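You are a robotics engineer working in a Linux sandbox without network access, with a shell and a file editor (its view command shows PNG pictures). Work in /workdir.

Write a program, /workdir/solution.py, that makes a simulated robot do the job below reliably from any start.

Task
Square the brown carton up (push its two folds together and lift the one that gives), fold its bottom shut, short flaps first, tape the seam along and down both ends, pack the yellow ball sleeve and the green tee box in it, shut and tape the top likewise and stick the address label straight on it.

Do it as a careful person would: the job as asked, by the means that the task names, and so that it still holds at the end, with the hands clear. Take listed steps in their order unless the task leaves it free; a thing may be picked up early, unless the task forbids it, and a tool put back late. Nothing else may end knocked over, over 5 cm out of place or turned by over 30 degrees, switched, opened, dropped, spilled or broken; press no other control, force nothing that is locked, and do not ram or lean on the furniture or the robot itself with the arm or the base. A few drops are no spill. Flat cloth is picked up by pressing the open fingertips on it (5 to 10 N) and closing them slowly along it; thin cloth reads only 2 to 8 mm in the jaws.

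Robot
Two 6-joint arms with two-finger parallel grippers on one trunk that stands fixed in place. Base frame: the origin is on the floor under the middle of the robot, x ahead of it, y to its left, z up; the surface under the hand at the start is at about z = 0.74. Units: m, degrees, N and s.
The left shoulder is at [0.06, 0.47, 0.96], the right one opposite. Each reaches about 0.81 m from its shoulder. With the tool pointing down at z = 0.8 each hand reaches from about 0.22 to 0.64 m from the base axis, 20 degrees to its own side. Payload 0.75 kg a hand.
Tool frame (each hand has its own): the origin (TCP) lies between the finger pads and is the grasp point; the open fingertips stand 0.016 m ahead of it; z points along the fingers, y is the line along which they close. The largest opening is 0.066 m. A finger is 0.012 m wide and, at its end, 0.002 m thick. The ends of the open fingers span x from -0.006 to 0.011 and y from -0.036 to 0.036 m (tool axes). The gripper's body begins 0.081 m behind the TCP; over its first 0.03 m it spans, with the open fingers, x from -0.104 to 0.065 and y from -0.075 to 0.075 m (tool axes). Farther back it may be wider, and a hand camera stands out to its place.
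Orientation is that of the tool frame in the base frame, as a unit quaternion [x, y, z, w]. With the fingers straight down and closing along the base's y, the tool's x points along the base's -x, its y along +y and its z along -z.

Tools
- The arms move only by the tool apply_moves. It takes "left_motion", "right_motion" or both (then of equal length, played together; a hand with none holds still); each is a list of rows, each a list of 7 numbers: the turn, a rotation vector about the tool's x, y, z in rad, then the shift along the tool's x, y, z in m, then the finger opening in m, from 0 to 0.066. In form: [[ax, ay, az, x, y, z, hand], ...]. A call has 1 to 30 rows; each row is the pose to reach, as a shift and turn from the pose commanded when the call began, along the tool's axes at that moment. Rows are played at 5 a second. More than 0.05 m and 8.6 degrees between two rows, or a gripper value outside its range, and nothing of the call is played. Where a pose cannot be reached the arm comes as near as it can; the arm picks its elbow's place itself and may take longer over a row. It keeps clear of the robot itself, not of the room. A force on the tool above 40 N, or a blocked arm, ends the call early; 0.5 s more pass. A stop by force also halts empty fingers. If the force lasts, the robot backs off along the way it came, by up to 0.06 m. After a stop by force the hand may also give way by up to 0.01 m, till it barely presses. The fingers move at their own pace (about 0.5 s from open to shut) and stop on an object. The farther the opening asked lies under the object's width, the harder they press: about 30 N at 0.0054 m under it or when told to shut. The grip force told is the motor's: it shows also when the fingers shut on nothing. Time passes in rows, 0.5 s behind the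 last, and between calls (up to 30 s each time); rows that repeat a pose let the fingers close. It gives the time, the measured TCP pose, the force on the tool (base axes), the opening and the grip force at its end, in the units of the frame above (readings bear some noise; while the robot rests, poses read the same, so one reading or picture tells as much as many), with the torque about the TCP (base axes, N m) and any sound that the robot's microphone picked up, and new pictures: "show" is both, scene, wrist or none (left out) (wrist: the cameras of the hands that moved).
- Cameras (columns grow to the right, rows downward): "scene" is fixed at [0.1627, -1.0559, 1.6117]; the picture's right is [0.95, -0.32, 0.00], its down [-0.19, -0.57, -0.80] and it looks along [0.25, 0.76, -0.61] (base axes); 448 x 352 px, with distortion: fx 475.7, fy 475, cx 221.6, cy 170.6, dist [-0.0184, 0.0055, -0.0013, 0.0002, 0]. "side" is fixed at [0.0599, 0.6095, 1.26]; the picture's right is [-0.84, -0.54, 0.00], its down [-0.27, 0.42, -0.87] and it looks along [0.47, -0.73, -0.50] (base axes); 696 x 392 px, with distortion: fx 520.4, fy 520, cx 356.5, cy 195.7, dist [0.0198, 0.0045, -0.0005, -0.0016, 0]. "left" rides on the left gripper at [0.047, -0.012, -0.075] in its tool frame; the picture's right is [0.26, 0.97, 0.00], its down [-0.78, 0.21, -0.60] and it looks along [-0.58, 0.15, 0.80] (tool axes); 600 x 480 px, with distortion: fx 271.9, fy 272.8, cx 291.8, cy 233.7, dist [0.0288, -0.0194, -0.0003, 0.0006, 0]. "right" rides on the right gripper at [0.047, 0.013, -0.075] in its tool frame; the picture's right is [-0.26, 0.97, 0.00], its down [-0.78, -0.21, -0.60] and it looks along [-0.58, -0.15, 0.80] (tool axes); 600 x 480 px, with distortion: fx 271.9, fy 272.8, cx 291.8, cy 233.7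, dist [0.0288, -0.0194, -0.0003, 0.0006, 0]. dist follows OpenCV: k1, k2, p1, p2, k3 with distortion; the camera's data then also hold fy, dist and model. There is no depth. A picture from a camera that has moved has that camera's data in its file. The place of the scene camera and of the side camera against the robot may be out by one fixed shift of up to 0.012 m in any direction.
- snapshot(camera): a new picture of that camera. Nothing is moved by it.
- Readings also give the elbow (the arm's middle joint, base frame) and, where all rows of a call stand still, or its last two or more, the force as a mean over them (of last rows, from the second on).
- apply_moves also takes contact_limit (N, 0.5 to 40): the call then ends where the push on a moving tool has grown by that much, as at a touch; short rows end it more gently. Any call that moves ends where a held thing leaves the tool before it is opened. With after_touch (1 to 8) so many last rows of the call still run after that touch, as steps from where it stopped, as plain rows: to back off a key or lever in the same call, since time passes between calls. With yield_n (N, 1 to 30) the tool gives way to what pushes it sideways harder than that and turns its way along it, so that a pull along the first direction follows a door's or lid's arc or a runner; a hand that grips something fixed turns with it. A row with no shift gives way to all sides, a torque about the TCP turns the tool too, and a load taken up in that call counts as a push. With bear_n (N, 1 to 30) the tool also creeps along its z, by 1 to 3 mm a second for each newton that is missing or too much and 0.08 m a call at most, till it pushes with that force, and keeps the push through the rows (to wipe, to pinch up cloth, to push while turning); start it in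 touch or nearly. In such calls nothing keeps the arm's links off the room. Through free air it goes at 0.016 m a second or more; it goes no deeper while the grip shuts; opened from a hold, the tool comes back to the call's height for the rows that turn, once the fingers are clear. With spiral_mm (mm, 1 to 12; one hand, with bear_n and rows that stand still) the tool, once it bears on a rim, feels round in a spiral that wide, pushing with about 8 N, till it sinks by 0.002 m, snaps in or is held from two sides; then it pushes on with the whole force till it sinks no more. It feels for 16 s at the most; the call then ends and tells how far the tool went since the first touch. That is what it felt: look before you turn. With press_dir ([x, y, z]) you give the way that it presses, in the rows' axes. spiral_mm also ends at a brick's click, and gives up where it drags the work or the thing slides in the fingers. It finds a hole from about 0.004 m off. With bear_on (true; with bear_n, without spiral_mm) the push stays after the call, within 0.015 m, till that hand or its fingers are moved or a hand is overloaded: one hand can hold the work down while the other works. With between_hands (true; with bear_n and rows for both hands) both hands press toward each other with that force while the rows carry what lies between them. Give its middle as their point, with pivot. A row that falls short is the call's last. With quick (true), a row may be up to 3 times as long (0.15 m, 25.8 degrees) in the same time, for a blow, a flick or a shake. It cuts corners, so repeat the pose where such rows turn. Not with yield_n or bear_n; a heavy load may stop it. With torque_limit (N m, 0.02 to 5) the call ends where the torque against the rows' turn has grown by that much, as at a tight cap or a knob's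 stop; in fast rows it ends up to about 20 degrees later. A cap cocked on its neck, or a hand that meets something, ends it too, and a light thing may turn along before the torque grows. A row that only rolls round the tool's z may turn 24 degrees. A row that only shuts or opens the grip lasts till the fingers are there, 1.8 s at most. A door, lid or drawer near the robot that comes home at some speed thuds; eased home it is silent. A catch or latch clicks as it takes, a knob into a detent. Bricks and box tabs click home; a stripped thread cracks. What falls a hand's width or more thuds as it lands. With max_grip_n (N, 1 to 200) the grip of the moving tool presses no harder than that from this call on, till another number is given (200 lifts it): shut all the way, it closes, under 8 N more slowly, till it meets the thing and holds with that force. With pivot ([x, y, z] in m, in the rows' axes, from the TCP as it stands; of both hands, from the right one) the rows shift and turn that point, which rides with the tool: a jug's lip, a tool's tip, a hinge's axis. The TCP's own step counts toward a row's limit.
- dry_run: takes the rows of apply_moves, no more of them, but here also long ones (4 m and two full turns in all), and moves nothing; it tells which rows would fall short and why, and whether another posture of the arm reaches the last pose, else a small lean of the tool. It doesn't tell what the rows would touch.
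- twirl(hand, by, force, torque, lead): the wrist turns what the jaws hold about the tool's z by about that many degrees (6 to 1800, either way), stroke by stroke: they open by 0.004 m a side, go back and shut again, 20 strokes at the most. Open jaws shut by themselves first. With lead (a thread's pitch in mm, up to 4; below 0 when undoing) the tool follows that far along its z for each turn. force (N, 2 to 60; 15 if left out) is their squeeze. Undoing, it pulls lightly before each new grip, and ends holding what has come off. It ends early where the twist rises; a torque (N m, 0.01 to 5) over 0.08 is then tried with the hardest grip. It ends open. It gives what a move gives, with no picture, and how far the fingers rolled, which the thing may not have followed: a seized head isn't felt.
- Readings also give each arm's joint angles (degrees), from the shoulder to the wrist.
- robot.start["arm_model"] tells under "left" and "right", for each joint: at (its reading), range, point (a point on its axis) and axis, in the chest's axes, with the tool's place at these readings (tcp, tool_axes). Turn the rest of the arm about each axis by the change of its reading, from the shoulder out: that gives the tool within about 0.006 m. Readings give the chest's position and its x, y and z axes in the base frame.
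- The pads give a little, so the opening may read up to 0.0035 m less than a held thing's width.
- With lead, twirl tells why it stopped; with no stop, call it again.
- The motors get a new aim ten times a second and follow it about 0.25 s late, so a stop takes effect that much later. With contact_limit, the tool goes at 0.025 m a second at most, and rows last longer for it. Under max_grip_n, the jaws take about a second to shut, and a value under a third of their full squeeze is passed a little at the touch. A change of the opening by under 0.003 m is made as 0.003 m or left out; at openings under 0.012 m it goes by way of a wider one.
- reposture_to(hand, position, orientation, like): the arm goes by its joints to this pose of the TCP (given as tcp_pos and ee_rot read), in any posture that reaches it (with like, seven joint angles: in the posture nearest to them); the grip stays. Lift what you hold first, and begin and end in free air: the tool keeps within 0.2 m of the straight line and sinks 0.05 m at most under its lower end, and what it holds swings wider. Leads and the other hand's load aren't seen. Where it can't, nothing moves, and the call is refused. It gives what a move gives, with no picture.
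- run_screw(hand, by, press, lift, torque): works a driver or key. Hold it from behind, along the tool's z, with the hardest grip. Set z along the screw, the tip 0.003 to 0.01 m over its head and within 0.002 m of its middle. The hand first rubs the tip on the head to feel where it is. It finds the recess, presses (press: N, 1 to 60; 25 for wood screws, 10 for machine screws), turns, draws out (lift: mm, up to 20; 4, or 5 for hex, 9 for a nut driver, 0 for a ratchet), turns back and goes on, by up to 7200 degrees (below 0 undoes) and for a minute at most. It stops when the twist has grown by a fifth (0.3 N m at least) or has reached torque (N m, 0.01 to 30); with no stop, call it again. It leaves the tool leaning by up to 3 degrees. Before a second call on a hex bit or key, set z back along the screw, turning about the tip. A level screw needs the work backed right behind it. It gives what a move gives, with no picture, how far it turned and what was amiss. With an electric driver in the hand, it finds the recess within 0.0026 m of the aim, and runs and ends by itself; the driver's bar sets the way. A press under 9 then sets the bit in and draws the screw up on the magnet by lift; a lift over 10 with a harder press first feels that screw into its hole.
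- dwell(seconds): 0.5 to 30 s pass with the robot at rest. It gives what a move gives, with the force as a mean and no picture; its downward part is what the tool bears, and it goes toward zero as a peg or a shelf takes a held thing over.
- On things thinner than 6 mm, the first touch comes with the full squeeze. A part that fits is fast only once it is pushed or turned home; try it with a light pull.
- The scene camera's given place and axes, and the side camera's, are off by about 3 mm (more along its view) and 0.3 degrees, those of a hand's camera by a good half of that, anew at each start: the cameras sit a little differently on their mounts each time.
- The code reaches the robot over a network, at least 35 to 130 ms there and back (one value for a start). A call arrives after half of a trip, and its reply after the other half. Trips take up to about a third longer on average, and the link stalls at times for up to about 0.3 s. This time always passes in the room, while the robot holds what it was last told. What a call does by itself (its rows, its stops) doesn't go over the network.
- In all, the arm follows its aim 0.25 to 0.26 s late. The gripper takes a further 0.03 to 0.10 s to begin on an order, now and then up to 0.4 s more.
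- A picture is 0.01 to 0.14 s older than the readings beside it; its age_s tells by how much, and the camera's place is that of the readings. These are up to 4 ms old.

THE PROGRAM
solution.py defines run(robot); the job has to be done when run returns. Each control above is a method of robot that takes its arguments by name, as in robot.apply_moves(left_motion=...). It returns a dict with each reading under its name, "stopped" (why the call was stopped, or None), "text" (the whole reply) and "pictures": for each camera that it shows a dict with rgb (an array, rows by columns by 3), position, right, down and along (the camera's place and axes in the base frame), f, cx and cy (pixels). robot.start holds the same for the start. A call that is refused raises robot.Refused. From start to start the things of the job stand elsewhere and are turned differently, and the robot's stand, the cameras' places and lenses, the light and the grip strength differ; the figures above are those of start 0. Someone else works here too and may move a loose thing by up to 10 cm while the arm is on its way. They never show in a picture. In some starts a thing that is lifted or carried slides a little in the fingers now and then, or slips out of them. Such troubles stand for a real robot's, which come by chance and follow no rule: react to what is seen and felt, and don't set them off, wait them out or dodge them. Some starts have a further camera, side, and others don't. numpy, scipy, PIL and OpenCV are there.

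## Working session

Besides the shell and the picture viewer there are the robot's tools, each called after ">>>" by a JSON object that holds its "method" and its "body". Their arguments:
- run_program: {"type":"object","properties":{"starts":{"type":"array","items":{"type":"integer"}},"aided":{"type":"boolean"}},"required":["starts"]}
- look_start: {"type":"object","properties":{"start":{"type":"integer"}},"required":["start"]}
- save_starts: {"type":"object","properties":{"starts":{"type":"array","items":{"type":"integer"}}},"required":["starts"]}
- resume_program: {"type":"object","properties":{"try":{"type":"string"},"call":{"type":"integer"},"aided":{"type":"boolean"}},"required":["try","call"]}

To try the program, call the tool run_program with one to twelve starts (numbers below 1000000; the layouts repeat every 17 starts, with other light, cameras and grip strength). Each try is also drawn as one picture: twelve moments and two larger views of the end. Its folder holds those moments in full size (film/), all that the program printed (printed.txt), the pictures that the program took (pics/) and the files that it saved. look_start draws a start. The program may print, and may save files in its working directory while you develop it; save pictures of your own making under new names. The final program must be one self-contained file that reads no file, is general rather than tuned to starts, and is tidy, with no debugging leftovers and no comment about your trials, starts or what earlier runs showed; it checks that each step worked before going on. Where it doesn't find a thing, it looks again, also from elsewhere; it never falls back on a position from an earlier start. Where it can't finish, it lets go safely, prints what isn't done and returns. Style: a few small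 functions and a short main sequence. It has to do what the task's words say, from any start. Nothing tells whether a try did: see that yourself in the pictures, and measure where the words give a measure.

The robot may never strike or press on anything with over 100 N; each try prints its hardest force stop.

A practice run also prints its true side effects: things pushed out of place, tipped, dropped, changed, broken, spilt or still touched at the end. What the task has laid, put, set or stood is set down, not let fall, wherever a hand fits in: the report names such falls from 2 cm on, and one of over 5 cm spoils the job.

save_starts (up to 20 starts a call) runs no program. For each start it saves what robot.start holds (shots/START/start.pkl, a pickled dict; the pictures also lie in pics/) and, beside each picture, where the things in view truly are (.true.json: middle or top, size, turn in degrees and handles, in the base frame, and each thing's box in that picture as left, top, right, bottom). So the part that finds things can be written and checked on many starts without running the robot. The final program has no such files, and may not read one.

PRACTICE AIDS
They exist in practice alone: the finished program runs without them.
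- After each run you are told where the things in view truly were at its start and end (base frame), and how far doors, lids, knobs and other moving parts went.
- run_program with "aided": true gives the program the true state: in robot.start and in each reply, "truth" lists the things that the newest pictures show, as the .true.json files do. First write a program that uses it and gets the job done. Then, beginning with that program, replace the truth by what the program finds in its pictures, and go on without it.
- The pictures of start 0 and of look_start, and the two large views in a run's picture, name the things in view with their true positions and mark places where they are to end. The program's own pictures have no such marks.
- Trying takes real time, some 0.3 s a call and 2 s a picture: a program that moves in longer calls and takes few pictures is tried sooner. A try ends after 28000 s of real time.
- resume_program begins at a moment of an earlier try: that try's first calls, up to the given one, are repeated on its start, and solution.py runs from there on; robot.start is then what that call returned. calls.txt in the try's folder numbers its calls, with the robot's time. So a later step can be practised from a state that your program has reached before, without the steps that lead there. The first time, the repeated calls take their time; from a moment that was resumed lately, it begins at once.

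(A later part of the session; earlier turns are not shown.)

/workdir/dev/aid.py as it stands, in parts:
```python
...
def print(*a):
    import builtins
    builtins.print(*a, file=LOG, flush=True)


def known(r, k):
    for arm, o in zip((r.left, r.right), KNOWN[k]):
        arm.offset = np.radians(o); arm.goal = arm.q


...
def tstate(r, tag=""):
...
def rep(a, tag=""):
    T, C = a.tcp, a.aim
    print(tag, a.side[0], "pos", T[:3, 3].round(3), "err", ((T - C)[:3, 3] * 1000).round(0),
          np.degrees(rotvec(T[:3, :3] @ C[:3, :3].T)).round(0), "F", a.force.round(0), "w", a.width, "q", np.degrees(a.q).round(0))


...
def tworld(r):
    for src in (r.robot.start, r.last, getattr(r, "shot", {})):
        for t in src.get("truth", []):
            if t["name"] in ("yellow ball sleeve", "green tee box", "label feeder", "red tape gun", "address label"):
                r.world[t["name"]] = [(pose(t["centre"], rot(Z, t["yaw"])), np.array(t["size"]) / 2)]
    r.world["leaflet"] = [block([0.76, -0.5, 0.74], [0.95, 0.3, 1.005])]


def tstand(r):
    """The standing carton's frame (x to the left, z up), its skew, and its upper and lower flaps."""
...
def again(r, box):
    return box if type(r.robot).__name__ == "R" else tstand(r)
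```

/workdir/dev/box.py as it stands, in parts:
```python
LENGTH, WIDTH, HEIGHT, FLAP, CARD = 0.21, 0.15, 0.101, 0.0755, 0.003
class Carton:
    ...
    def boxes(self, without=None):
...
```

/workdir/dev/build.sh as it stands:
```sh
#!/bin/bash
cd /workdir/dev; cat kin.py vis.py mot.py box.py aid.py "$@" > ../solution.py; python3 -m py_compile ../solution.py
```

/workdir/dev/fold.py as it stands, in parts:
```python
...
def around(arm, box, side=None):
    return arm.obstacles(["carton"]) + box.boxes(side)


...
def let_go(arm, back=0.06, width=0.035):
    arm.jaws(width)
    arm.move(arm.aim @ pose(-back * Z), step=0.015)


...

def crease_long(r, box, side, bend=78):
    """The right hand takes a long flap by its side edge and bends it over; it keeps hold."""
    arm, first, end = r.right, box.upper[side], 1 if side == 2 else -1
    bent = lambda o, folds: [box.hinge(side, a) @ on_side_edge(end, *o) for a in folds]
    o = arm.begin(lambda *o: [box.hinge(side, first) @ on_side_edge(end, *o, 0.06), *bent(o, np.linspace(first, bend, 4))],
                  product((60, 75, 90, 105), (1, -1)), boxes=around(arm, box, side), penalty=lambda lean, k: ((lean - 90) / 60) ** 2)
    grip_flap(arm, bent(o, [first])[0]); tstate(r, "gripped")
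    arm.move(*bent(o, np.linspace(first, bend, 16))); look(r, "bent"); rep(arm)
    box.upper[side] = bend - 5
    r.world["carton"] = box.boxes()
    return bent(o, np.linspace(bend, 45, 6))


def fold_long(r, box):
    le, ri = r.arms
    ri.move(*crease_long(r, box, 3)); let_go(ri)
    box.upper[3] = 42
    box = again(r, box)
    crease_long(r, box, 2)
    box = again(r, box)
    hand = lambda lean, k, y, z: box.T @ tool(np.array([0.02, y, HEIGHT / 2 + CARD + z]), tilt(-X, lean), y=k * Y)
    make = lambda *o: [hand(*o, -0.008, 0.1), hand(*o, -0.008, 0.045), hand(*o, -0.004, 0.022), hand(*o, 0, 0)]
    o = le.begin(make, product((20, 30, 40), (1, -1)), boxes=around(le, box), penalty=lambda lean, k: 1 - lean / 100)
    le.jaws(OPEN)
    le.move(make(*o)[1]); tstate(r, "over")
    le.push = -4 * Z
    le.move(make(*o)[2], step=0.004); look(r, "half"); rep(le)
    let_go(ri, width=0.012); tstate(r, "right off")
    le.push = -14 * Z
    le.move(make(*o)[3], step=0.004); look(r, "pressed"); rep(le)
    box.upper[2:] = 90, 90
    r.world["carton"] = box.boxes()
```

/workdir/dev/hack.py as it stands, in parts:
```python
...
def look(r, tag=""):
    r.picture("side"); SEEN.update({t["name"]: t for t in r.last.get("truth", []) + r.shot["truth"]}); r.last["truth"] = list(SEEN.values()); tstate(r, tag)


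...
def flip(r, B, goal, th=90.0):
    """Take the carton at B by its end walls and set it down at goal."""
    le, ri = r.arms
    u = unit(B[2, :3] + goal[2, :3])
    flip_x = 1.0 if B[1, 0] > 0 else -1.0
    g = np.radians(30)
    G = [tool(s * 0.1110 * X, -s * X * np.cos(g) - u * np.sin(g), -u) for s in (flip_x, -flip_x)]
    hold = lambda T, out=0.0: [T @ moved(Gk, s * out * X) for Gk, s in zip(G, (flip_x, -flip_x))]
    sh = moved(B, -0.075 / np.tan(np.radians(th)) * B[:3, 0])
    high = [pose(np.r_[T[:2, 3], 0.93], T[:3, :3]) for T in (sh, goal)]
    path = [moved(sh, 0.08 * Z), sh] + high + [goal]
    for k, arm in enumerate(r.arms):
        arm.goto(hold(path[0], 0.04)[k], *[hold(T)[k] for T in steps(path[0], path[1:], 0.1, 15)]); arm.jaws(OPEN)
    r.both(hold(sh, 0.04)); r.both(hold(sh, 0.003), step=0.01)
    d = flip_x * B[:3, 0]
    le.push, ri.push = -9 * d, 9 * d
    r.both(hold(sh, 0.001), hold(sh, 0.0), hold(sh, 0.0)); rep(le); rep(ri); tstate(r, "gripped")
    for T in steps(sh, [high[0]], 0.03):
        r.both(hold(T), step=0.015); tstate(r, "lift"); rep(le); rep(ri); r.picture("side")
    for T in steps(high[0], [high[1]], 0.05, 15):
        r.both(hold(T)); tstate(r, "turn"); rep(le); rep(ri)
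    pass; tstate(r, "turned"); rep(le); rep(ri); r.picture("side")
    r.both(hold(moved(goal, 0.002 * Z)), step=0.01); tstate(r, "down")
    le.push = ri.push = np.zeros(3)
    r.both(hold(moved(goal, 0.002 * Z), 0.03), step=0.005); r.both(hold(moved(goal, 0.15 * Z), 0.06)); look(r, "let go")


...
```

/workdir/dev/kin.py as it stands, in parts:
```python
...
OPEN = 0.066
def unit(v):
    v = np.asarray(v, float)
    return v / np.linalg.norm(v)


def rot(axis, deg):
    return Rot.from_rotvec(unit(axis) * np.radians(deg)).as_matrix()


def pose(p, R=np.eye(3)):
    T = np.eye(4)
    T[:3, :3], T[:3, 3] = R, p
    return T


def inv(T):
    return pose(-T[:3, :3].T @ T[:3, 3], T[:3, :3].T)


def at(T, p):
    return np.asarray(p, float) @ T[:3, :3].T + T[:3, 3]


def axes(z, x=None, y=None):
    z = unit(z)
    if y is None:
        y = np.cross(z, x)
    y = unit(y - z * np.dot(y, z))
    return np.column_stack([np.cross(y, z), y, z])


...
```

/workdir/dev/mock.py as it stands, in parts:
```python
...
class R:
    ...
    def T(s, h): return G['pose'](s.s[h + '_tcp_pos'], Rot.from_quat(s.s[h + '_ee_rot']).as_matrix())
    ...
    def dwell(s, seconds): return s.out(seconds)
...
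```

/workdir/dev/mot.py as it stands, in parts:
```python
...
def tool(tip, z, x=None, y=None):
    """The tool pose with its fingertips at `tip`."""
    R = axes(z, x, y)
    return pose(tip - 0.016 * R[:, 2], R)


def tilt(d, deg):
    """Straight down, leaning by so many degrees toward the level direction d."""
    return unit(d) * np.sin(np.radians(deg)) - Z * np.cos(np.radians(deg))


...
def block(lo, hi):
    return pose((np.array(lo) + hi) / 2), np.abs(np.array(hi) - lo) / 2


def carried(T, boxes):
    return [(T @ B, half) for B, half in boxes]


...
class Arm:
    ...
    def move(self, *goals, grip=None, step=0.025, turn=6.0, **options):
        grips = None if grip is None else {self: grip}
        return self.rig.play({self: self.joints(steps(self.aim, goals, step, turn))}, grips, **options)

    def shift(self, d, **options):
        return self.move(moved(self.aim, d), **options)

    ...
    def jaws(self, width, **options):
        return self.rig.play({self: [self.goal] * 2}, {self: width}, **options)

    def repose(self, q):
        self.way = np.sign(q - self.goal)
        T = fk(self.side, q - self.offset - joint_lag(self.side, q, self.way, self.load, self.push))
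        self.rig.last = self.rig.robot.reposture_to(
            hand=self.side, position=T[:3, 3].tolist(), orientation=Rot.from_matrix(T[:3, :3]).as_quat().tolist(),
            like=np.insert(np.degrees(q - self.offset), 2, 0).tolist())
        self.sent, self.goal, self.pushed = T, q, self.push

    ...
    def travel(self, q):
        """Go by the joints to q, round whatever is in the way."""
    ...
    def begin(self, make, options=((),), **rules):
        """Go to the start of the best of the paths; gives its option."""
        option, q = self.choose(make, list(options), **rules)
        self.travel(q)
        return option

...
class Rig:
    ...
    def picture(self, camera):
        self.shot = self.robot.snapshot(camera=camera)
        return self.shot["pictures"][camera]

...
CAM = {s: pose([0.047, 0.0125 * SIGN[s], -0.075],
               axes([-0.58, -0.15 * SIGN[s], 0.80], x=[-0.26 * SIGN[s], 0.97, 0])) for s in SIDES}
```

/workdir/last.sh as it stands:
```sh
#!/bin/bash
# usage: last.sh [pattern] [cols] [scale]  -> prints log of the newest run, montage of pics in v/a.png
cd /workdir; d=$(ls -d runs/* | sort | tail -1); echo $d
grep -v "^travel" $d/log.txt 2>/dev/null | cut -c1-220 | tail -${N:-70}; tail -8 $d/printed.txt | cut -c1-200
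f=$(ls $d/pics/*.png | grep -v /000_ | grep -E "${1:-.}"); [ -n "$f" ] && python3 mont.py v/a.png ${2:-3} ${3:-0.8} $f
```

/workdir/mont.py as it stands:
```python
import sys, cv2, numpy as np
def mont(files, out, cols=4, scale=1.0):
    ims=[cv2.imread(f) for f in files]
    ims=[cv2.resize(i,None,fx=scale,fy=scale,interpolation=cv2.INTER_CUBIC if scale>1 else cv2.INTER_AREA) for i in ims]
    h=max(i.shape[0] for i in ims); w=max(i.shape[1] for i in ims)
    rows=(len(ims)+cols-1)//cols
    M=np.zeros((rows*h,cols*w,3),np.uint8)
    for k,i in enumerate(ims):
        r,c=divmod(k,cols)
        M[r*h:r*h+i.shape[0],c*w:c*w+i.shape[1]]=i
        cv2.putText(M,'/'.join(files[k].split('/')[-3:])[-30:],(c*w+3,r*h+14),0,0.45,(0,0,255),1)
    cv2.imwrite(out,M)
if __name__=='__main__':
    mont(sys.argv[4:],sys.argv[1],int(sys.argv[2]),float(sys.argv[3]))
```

View /workdir/v/a.png

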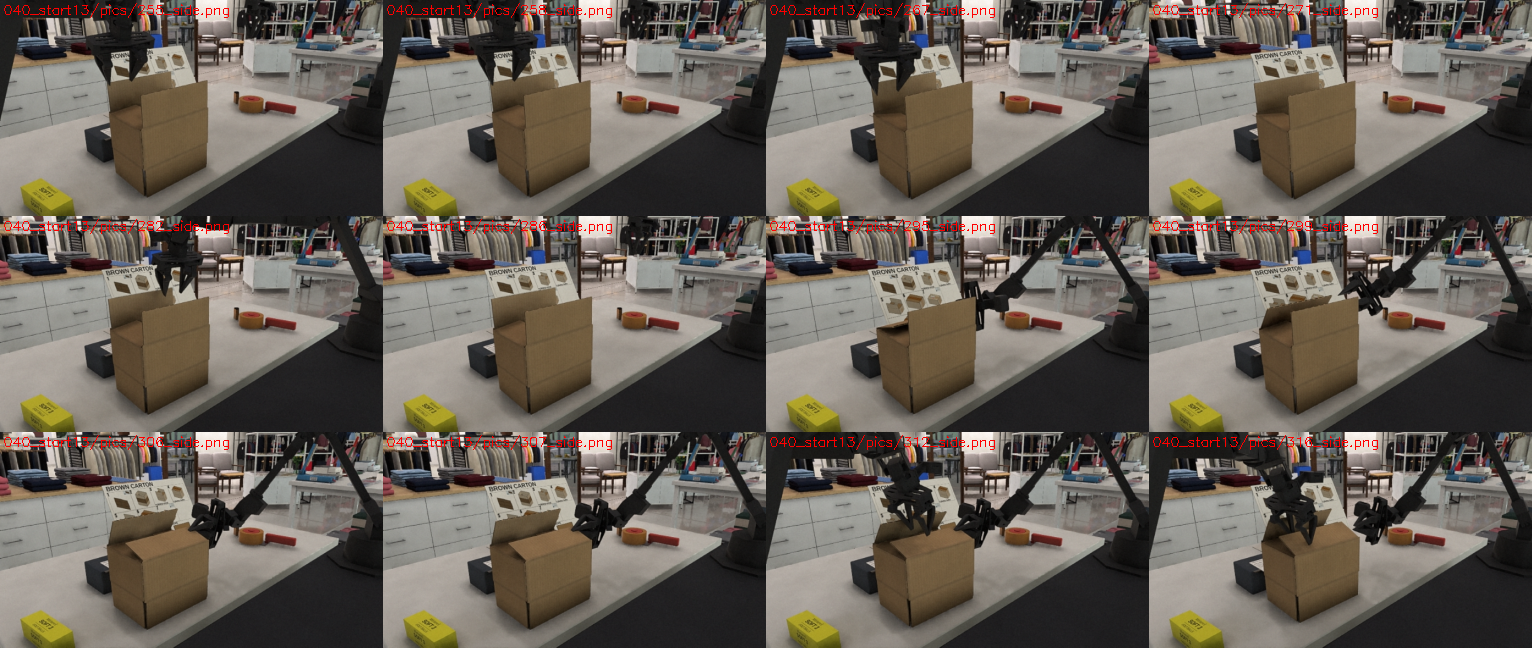

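```bash
cd /workdir/dev && grep -n " 39[3-4]\.[0-9] s" ../runs/040_start13/calls.txt
python3 - <<'E'
s=open('fold.py').read()
a=s.index('def fold_long')
s=s[:a].replace("return bent(o, np.linspace(bend, 45, 6))","return lambda to: bent(o, np.linspace(bend, to, 6))")+'''def fold_long(r, box, skip=False):
    le, ri = r.arms
    if not skip:
        ri.move(*crease_long(r, box, 3)(35)); let_go(ri)
        box.upper[3] = 30
        box = again(r, box)
    ri.move(*crease_long(r, box, 2)(62)); box.upper[2] = 60
    box = again(r, box)
    hand = lambda lean, k, y, z: box.T @ tool(np.array([0.02, y, HEIGHT / 2 + z]), tilt(-X, lean), y=k * Y)
    make = lambda *o: [hand(*o, y, z) for y, z in ((-0.027, 0.1), (-0.027, 0.058), (-0.004, 0.047), (0.002, 0.028), (0, 0.003))]
    o = le.begin(make, product((20, 30, 40), (1, -1)), boxes=around(le, box), penalty=lambda lean, k: 1 - lean / 100)
    path = make(*o)
    le.jaws(OPEN)
    le.move(*path[1:3], step=0.008); tstate(r, "over")
    le.push = -6 * Z
    le.move(path[3], step=0.004); look(r, "half"); rep(le)
    let_go(ri, width=0.025); tstate(r, "right off")
    le.push = -16 * Z
    le.move(path[4], step=0.004); look(r, "pressed"); rep(le)
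    box.upper[2:] = 90, 90
    r.world["carton"] = box.boxes()
'''
open('fold.py','w').write(s)
E
cat > e3.py <<'E'


def run(robot):
    r = Rig(robot); known(r, 13)
    le, ri = r.arms
    ri.repose(ri.goal); le.repose(le.goal)
    box = tstand(r)
    fold_long(r, box, True)
    ri.travel(np.radians([-10, 0, 90, 0, 85, 0]))
    ri.begin(lambda: [tool(np.array([0.42, -0.62, 0.92]), -Z, x=-X)])
    r.picture("right"); print([t for t in r.shot["truth"] if "tape" in t["name"]])
E
./build.sh hack.py fold.py e3.py && python3 mock.py ../runs/038_start13
```

```text
253:253 394.2 s apply_moves
254:254 394.2 s snapshot
MOCK ok 24 calls 43 s
```

>>> {"method": "resume_program", "body": {"try": "runs/040_start13", "call": 254, "aided": true}}

```text
start 13: the program ran to its end; ended at 425 s after 25 calls; force stops 0; side effects: mail carton back bottom is still touched; mail carton front bottom is still touched; picture: runs/041_start13/film.png
truly, at the start (base frame, m): brown carton middle [0.48, -0.225, 0.742], turned -90.0 degrees; yellow ball sleeve middle [0.494, 0.112, 0.763], turned -171.0 degrees; brown carton inside top [0.435, -0.225, 0.818], turned -90.0 degrees; green tee box middle [0.455, -0.009, 0.755], turned 73.0 degrees; address label middle [0.601, 0.03, 0.815], turned -90.0 degrees; brown carton back bottom flap middle [0.391, -0.375, 0.751], turned to 0.0 degrees (shut 90.0, open 0.0); brown carton front bottom flap middle [0.391, -0.225, 0.742], turned to 0.0 degrees (shut 90.0, open 0.0); brown carton left bottom flap middle [0.395, -0.195, 0.748], turned to 0.0 degrees (shut 90.0, open 0.0); brown carton right bottom flap middle [0.395, -0.405, 0.744], turned to -0.0 degrees (shut 90.0, open 0.0); brown carton back wall middle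 [0.48, -0.375, 0.751], turned to 178.0 degrees (shut 90.0, open 0.0); brown carton left wall middle [0.48, -0.195, 0.748], turned to 2.0 degrees (shut 90.0, open 0.0); brown carton right wall middle [0.48, -0.405, 0.744], turned to 2.0 degrees (shut 90.0, open 0.0); brown carton back top flap middle [0.569, -0.375, 0.751], turned to 0.0 degrees (shut 90.0, open 0.0); brown carton left top flap middle [0.565, -0.195, 0.748], turned to 0.0 degrees (shut 90.0, open 0.0); brown carton front top flap middle [0.569, -0.225, 0.742], turned to 0.0 degrees (shut 90.0, open 0.0); brown carton right top flap middle [0.565, -0.405, 0.744], turned to -0.0 degrees (shut 90.0, open 0.0)
truly, at the end (base frame, m): brown carton middle [0.354, -0.006, 0.866], turned -90.0 degrees; yellow ball sleeve middle [0.479, 0.276, 0.763], turned -172.0 degrees; brown carton inside top [0.43, -0.005, 0.911], turned -90.0 degrees; green tee box middle [0.35, 0.292, 0.755], turned 73.0 degrees; address label middle [0.601, 0.03, 0.815], turned -90.0 degrees; brown carton left bottom flap middle [0.43, 0.063, 0.913], turned to 90.0 degrees (shut 90.0, open 0.0); brown carton front bottom flap middle [0.392, -0.005, 0.917], turned to 90.3 degrees (shut 90.0, open 0.0); brown carton back bottom flap middle [0.469, -0.005, 0.917], turned to 90.3 degrees (shut 90.0, open 0.0); brown carton right bottom flap middle [0.43, -0.074, 0.913], turned to 90.0 degrees (shut 90.0, open 0.0); brown carton left wall middle [0.43, 0.102, 0.866], turned to 90.1 degrees (shut 90.0, open 0.0); brown carton back wall middle [0.507, -0.005, 0.866], turned to 89.9 degrees (shut 90.0, open 0.0); brown carton right wall middle [0.431, -0.112, 0.866], turned to 90.1 degrees (shut 90.0, open 0.0); brown carton left top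 flap middle [0.43, 0.101, 0.782], turned to 1.2 degrees (shut 90.0, open 0.0); brown carton front top flap middle [0.355, -0.006, 0.778], turned to 1.6 degrees (shut 90.0, open 0.0); brown carton back top flap middle [0.507, -0.005, 0.778], turned to 0.0 degrees (shut 90.0, open 0.0); brown carton right top flap middle [0.431, -0.112, 0.782], turned to 0.0 degrees (shut 90.0, open 0.0)
truly, parts that move: brown carton back bottom flap turns from 90 (shut) to 0 (open) degrees: 0 at the start, -1.4 to 90.3 on the way, 90.3 at the end; brown carton front bottom flap turns from 90 (shut) to 0 (open) degrees: 0 at the start, 0 to 90.3 on the way, 90.3 at the end; brown carton left bottom flap turns from 90 (shut) to 0 (open) degrees: 0 at the start, 0 to 161.1 on the way, 90 at the end; brown carton right bottom flap turns from 90 (shut) to 0 (open) degrees: -0 at the start, -0 to 168.1 on the way, 90 at the end; brown carton back wall turns from 90 (shut) to 0 (open) degrees: 178 at the start, 89.8 to 178 on the way, 89.9 at the end; brown carton left wall turns from 90 (shut) to 0 (open) degrees: 2 at the start, 2 to 90.2 on the way, 90.1 at the end; brown carton right wall turns from 90 (shut) to 0 (open) degrees: 2 at the start, 2 to 90.2 on the way, 90.1 at the end; brown carton back top flap turns from 90 (shut) to 0 (open) degrees: 0 at the start, -0.1 to 1 on the way, 0 at the end
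```

```bash
cd /workdir && ./last.sh . 3 0.7; tail -1 runs/041*/log.txt; tail -2 runs/041*/calls.txt
```

```text
runs/041_start13
 t=396 walls 87.6 87.6 | bot LRFB   82   88    0   36 | top    1    0    1    1 [0.354, -0.005, 0.866] -91.0 90
choose right [90 -1] cost 0.10 room 57 [ 20.  17. 130. -72. -79.  32.]
gripped t=401 walls 87.5 87.5 | bot LRFB   82   88    1   36 | top    1    0    1    1 [0.354, -0.005, 0.866] -91.0 90
bent t=404 walls 90.2 90.2 | bot LRFB   88   89   72   28 | top    1    0    2    0 [0.357, -0.006, 0.866] -90.0 90
 r pos [ 0.414 -0.104  0.935] err [ 2. -1.  4.] [ 0. -2. -0.] F [-3. -1.  2.] w 0.0031 q [ 25.  34. 111. -68. -76. 109.]
 t=406 walls 90.1 90.1 | bot LRFB   88   88   60   28 | top    1    0    2    0 [0.357, -0.007, 0.866] -90.0 90
choose left [30 -1] cost 2.16 room 2 [ 41.  39.  42.  23.  79. -49.]
over t=412 walls 90.1 90.1 | bot LRFB   88   88   59   42 | top    1    0    2    0 [0.354, -0.006, 0.866] -90.0 90
half t=413 walls 90.0 90.0 | bot LRFB   88   88   59   60 | top    1    0    2    0 [0.354, -0.005, 0.866] -90.0 90
 l pos [0.434 0.024 0.962] err [3. 3. 3.] [-0. -1.  0.] F [ 2. -3.  3.] w 0.0661 q [ 43.  33.  66.  24.  61. -55.]
right off t=416 walls 90.0 90.0 | bot LRFB   88   88   56   60 | top    1    0    2    0 [0.354, -0.005, 0.866] -90.0 90
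pressed t=418 walls 90.0 90.0 | bot LRFB   90   90   90   90 | top    1    0    2    0 [0.354, -0.005, 0.866] -90.0 90
 l pos [0.436 0.022 0.934] err [2. 1. 1.] [-0. -0.  0.] F [ 3. -1. 18.] w 0.0641 q [ 43.  35.  68.  26.  58. -57.]
choose right [] cost 0.01 room 65 [-23.  10. 101.   0.  69. -23.]
[{'name': 'red tape gun', 'centre': [0.524, -0.626, 0.769], 'size': [0.307, 0.125, 0.058], 'yaw': 10.0, 'tilt': 0, 'foot_top_z': [0.74, 0.798], 'handles': [[0.435, -0.659, 0.769]]}]
[{'name': 'red tape gun', 'centre': [0.524, -0.626, 0.769], 'size': [0.307, 0.125, 0.058], 'yaw': 10.0, 'tilt': 0, 'foot_top_z': [0.74, 0.798], 'handles': [[0.435, -0.659, 0.769]]}]
278 424.7 s reposture_to
279 424.7 s snapshot
```

View /workdir/v/a.png

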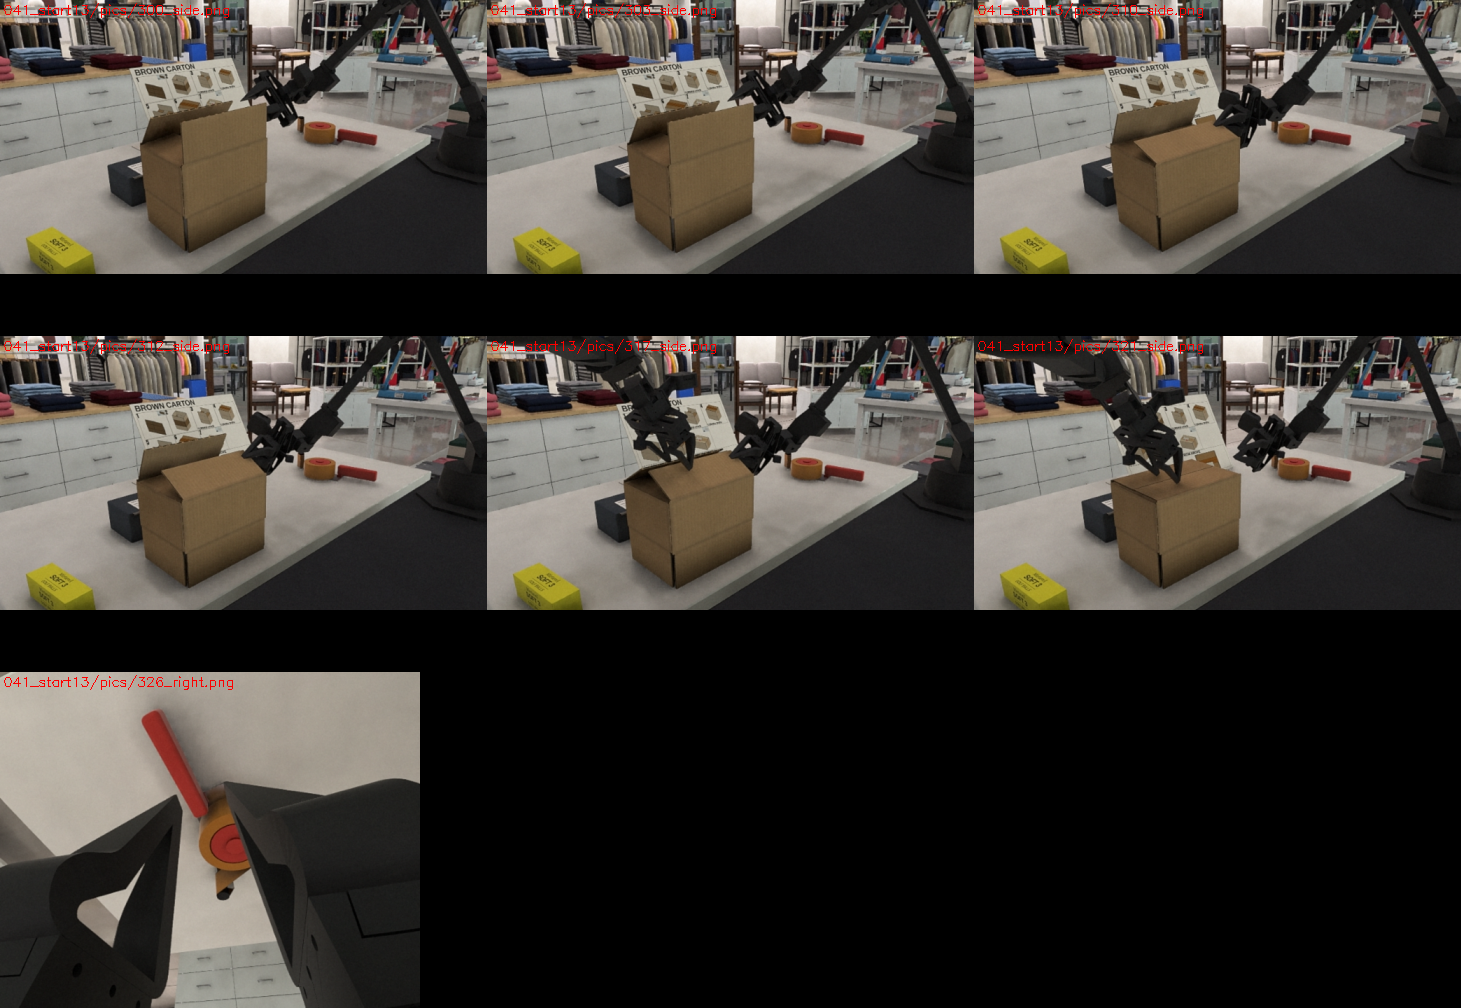

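```bash
cd /workdir/dev
cat > gun.py <<'E'


def aimed(side, target, z, x, distance):
    """The tool pose, with these axes, that has the target in the upper middle of its camera's picture."""
    R = axes(z, x=x)
    ray = R @ CAM[side][:3, :3] @ unit([0, -0.42, 1])
    return pose(target - distance * ray - R @ CAM[side][:3, 3], R)
E
cat > e3.py <<'E'


def run(robot):
    r = Rig(robot); known(r, 13)
    le, ri = r.arms
    ri.repose(ri.goal); r.picture("right"); tworld(r)
    G = pose([0.524, -0.626, 0.769], rot(Z, 10))
    r.world["red tape gun"] = [(G, np.array([0.307, 0.125, 0.058]) / 2)]
    head = at(G, [0.11, -0.02, 0])
    for z, x, d in ((tilt(X, 10), X, 0.17), (tilt(-X, 20), X, 0.17), (tilt(X, 45), X, 0.17), (tilt(Y, 20), -Y, 0.17), (tilt(-Y, 20), Y, 0.17), (tilt(X, 35), -X, 0.17)):
        try:
            ri.begin(lambda: [aimed("right", head, z, x, d)])
            r.picture("right")
        except Failed as e:
            print(e)
E
./build.sh hack.py fold.py gun.py e3.py && python3 mock.py ../runs/038_start13; cat /tmp/mock/log.txt
```

```text
MOCK ok 14 calls 28 s
choose right [] cost 0.42 room 65 [-17.  44.  61.   3.  65. 162.]
travel right 0 [0.065 0.041]
the right hand cannot reach [ 0.66  -0.624  0.856]
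choose right [] cost 0.19 room 12 [-23.  29. 109.  94.  16.  70.]
travel right 2 [0.041 0.011]
the right hand cannot reach [ 0.638 -0.651  0.856]
choose right [] cost 0.20 room 65 [ -6.  55.  43. -20.  81.  87.]
travel right 2 [0.011 0.039]
choose right [] cost 0.04 room 65 [-21.  30.  96.  31.  23. -46.]
travel right 1 [0.039 0.03 ]
```

>>> {"method": "resume_program", "body": {"try": "runs/041_start13", "call": 279, "aided": true}}

```text
start 13: the program ran to its end; ended at 444 s after 19 calls; force stops 0; side effects: mail carton back bottom is still touched; mail carton front bottom is still touched; picture: runs/042_start13/film.png
truly, at the start (base frame, m): brown carton middle [0.48, -0.225, 0.742], turned -90.0 degrees; yellow ball sleeve middle [0.494, 0.112, 0.763], turned -171.0 degrees; brown carton inside top [0.435, -0.225, 0.818], turned -90.0 degrees; green tee box middle [0.455, -0.009, 0.755], turned 73.0 degrees; address label middle [0.601, 0.03, 0.815], turned -90.0 degrees; brown carton back bottom flap middle [0.391, -0.375, 0.751], turned to 0.0 degrees (shut 90.0, open 0.0); brown carton front bottom flap middle [0.391, -0.225, 0.742], turned to 0.0 degrees (shut 90.0, open 0.0); brown carton left bottom flap middle [0.395, -0.195, 0.748], turned to 0.0 degrees (shut 90.0, open 0.0); brown carton right bottom flap middle [0.395, -0.405, 0.744], turned to -0.0 degrees (shut 90.0, open 0.0); brown carton back wall middle [0.48, -0.375, 0.751], turned to 178.0 degrees (shut 90.0, open 0.0); brown carton left wall middle [0.48, -0.195, 0.748], turned to 2.0 degrees (shut 90.0, open 0.0); brown carton right wall middle [0.48, -0.405, 0.744], turned to 2.0 degrees (shut 90.0, open 0.0); brown carton back top flap middle [0.569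, -0.375, 0.751], turned to 0.0 degrees (shut 90.0, open 0.0); brown carton left top flap middle [0.565, -0.195, 0.748], turned to 0.0 degrees (shut 90.0, open 0.0); brown carton front top flap middle [0.569, -0.225, 0.742], turned to 0.0 degrees (shut 90.0, open 0.0); brown carton right top flap middle [0.565, -0.405, 0.744], turned to -0.0 degrees (shut 90.0, open 0.0)
truly, at the end (base frame, m): brown carton middle [0.353, -0.006, 0.866], turned -90.0 degrees; yellow ball sleeve middle [0.479, 0.276, 0.763], turned -172.0 degrees; brown carton inside top [0.43, -0.005, 0.911], turned -90.0 degrees; green tee box middle [0.35, 0.292, 0.755], turned 73.0 degrees; address label middle [0.601, 0.03, 0.815], turned -90.0 degrees; brown carton left bottom flap middle [0.43, 0.063, 0.913], turned to 90.0 degrees (shut 90.0, open 0.0); brown carton front bottom flap middle [0.391, -0.006, 0.917], turned to 90.3 degrees (shut 90.0, open 0.0); brown carton back bottom flap middle [0.469, -0.005, 0.917], turned to 90.3 degrees (shut 90.0, open 0.0); red tape gun middle [0.524, -0.626, 0.769], turned 10.0 degrees; brown carton right bottom flap middle [0.43, -0.074, 0.913], turned to 90.0 degrees (shut 90.0, open 0.0); brown carton left wall middle [0.43, 0.102, 0.866], turned to 90.1 degrees (shut 90.0, open 0.0); brown carton back wall middle [0.507, -0.005, 0.866], turned to 89.9 degrees (shut 90.0, open 0.0); brown carton right wall middle [0.43, -0.112, 0.866], turned to 90.1 degrees (shut 90.0, open 0.0); brown carton left top flap middle [0.43, 0.101, 0.782], turned to 1.2 degrees (shut 90.0, open 0.0); brown carton front top flap middle [0.354, -0.006, 0.778], turned to 1.8 degrees (shut 90.0, open 0.0); brown carton back top flap middle [0.507, -0.005, 0.778], turned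 to -0.2 degrees (shut 90.0, open 0.0)
truly, parts that move: brown carton back bottom flap turns from 90 (shut) to 0 (open) degrees: 0 at the start, 0 to 90.3 on the way, 90.3 at the end; brown carton front bottom flap turns from 90 (shut) to 0 (open) degrees: 0 at the start, 0 to 90.3 on the way, 90.3 at the end; brown carton left bottom flap turns from 90 (shut) to 0 (open) degrees: 0 at the start, 0 to 90 on the way, 90 at the end; brown carton right bottom flap turns from 90 (shut) to 0 (open) degrees: -0 at the start, -0 to 90 on the way, 90 at the end; brown carton back wall turns from 90 (shut) to 0 (open) degrees: 178 at the start, 89.8 to 178 on the way, 89.9 at the end; brown carton left wall turns from 90 (shut) to 0 (open) degrees: 2 at the start, 2 to 90.2 on the way, 90.1 at the end; brown carton right wall turns from 90 (shut) to 0 (open) degrees: 2 at the start, 2 to 90.2 on the way, 90.1 at the end; brown carton back top flap turns from 90 (shut) to 0 (open) degrees: 0 at the start, -0.2 to 1 on the way, -0.2 at the end
```

```bash
cd /workdir && ./last.sh right 2 1.3
```

```text
runs/042_start13
choose right [] cost 0.42 room 65 [-17.  44.  61.   3.  65. 162.]
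the right hand cannot reach [ 0.66  -0.624  0.856]
choose right [] cost 0.19 room 12 [-23.  29. 109.  94.  16.  70.]
the right hand cannot reach [ 0.638 -0.651  0.856]
choose right [] cost 0.20 room 65 [ -6.  55.  43. -20.  81.  87.]
choose right [] cost 0.04 room 65 [-21.  30.  96.  31.  23. -46.]
```

View /workdir/v/a.png

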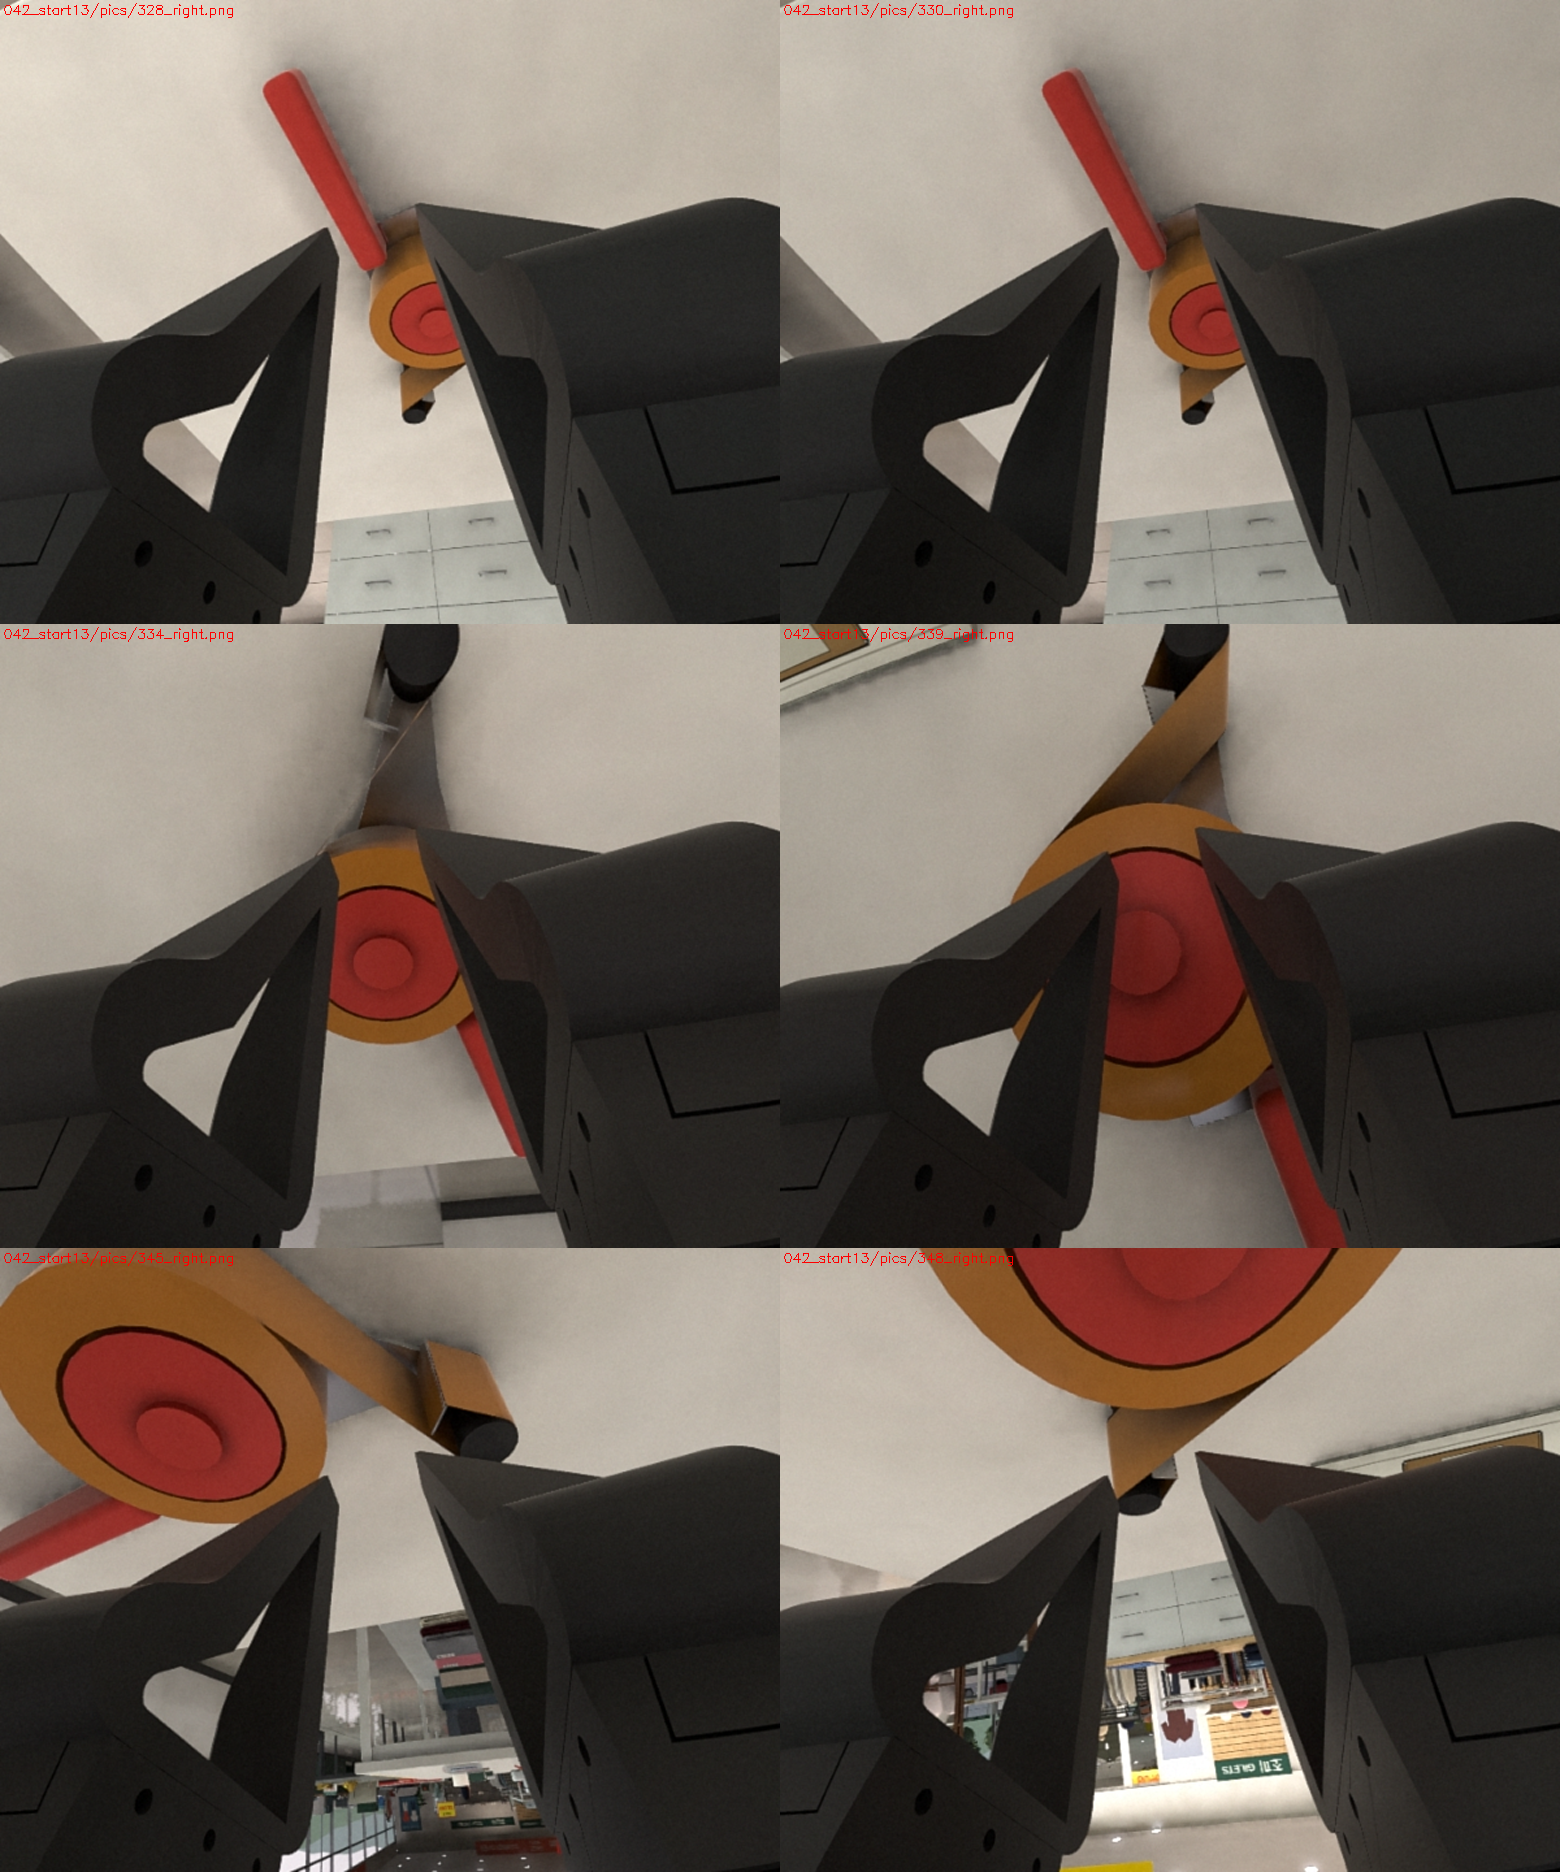

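```bash
cd /workdir/dev
python3 - <<'E'
s=open('fold.py').read()
s=s.replace("def crease_long(r, box, side, bend=78):","def crease_long(r, box, side, bend=78, goal=None):")
s=s.replace('''tstate(r, "gripped")
''','''tstate(r, "gripped")
    if goal is not None:
        box.T = goal
        arm.move(*bent(o, [first]), step=0.01)
''')
s=s.replace("crease_long(r, box, 2)(62)","crease_long(r, box, 2, goal=pose([0.435, -0.1, box.T[2, 3]], axes(Z, x=Y)))(62)").replace("np.array([0.02, y, HEIGHT / 2 + z]), tilt(-X, lean)","np.array([0.04, y, HEIGHT / 2 + z]), tilt(-X, lean)").replace("product((20, 30, 40), (1, -1)), boxes=around(le, box)","product((30, 40, 45), (1, -1)), boxes=around(le, box)")
open('fold.py','w').write(s)
E
cat >> gun.py <<'E'


ROLLER, ROLLER_R = np.array([0.1415, -0.0505, 0]), 0.012
GUN = [block([-0.153, -0.027, -0.016], [-0.033, -0.007, 0.016]), block([-0.016, -0.043, -0.029], [0.09, 0.063, 0.029]),
       block([0.09, -0.063, -0.029], [0.154, -0.02, 0.029])]


def gun_grip(lean, back=0.0):
    z = tilt(X, lean)
    return tool(np.array([-0.052, -0.017, -0.017]) - back * Z, z, x=-X)


def take_gun(r, G, lean=30):
    arm = r.right
    r.world["gun"] = carried(G, GUN)
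    r.world.pop("red tape gun", None)
    arm.begin(lambda: [G @ gun_grip(lean, 0.07), G @ gun_grip(lean)])
    arm.jaws(0.045); arm.move(G @ gun_grip(lean), step=0.01); rep(arm); r.picture("right")
    arm.jaws(0); rep(arm); r.picture("right")
    arm.load, arm.cargo = 0.3, carried(inv(gun_grip(lean)), GUN)
    del r.world["gun"]
    arm.shift(0.12 * Z, step=0.01); r.last = r.robot.dwell(seconds=1); rep(arm); r.picture("right"); tgun(r, lean)
    return gun_grip(lean)


def tgun(r, lean=30):
    t = [t for t in r.shot["truth"] if "tape" in t["name"]]
    print("gun expected", (r.right.tcp @ inv(gun_grip(lean)))[:3, 3].round(3), at(r.right.tcp @ inv(gun_grip(lean)), [-0.093, -0.017, 0]).round(3), t)


def rolling(box, grip, x, z, lean=0.0):
    """The tool's pose with the roller's axis x along the seam and z above the carton's top."""
    R = rot(Y, lean) @ axes(Y, x=-Z)
    return box.T @ pose(np.array([x, 0, HEIGHT / 2 + CARD + z]) - R @ ROLLER, R) @ grip
E
cat > e3.py <<'E'


def run(robot):
    r = Rig(robot); known(r, 13)
    le, ri = r.arms
    ri.repose(ri.goal); le.repose(le.goal)
    box = tstand(r)
    fold_long(r, box, True)
    box = again(r, box)
    grip = take_gun(r, pose([0.524, -0.626, 0.769], rot(Z, 10)))
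    w = -LENGTH / 2 - CARD - ROLLER_R
    ri.begin(lambda: [rolling(box, grip, w - 0.04, -0.03), rolling(box, grip, w, 0.012), rolling(box, grip, 0, 0.012)])
    r.last = robot.dwell(seconds=1); rep(ri); r.picture("right"); tgun(r); r.picture("left"); r.picture("side")
E
./build.sh hack.py fold.py gun.py e3.py && python3 mock.py ../runs/040_start13; grep choose /tmp/mock/log.txt
```

```text
MOCK ok 34 calls 61 s
choose right [90 -1] cost 0.10 room 57 [ 20.  18. 128. -73. -79.  32.]
choose left [45 -1] cost 2.10 room 2 [ 43.  45.  38.  34.  67. -52.]
choose right [] cost 9.08 room -13 [-33.  42. 114. -94. -20.  55.]
choose right [] cost 0.09 room 60 [  41.  -15.  119.  -60.   41. -104.]
```

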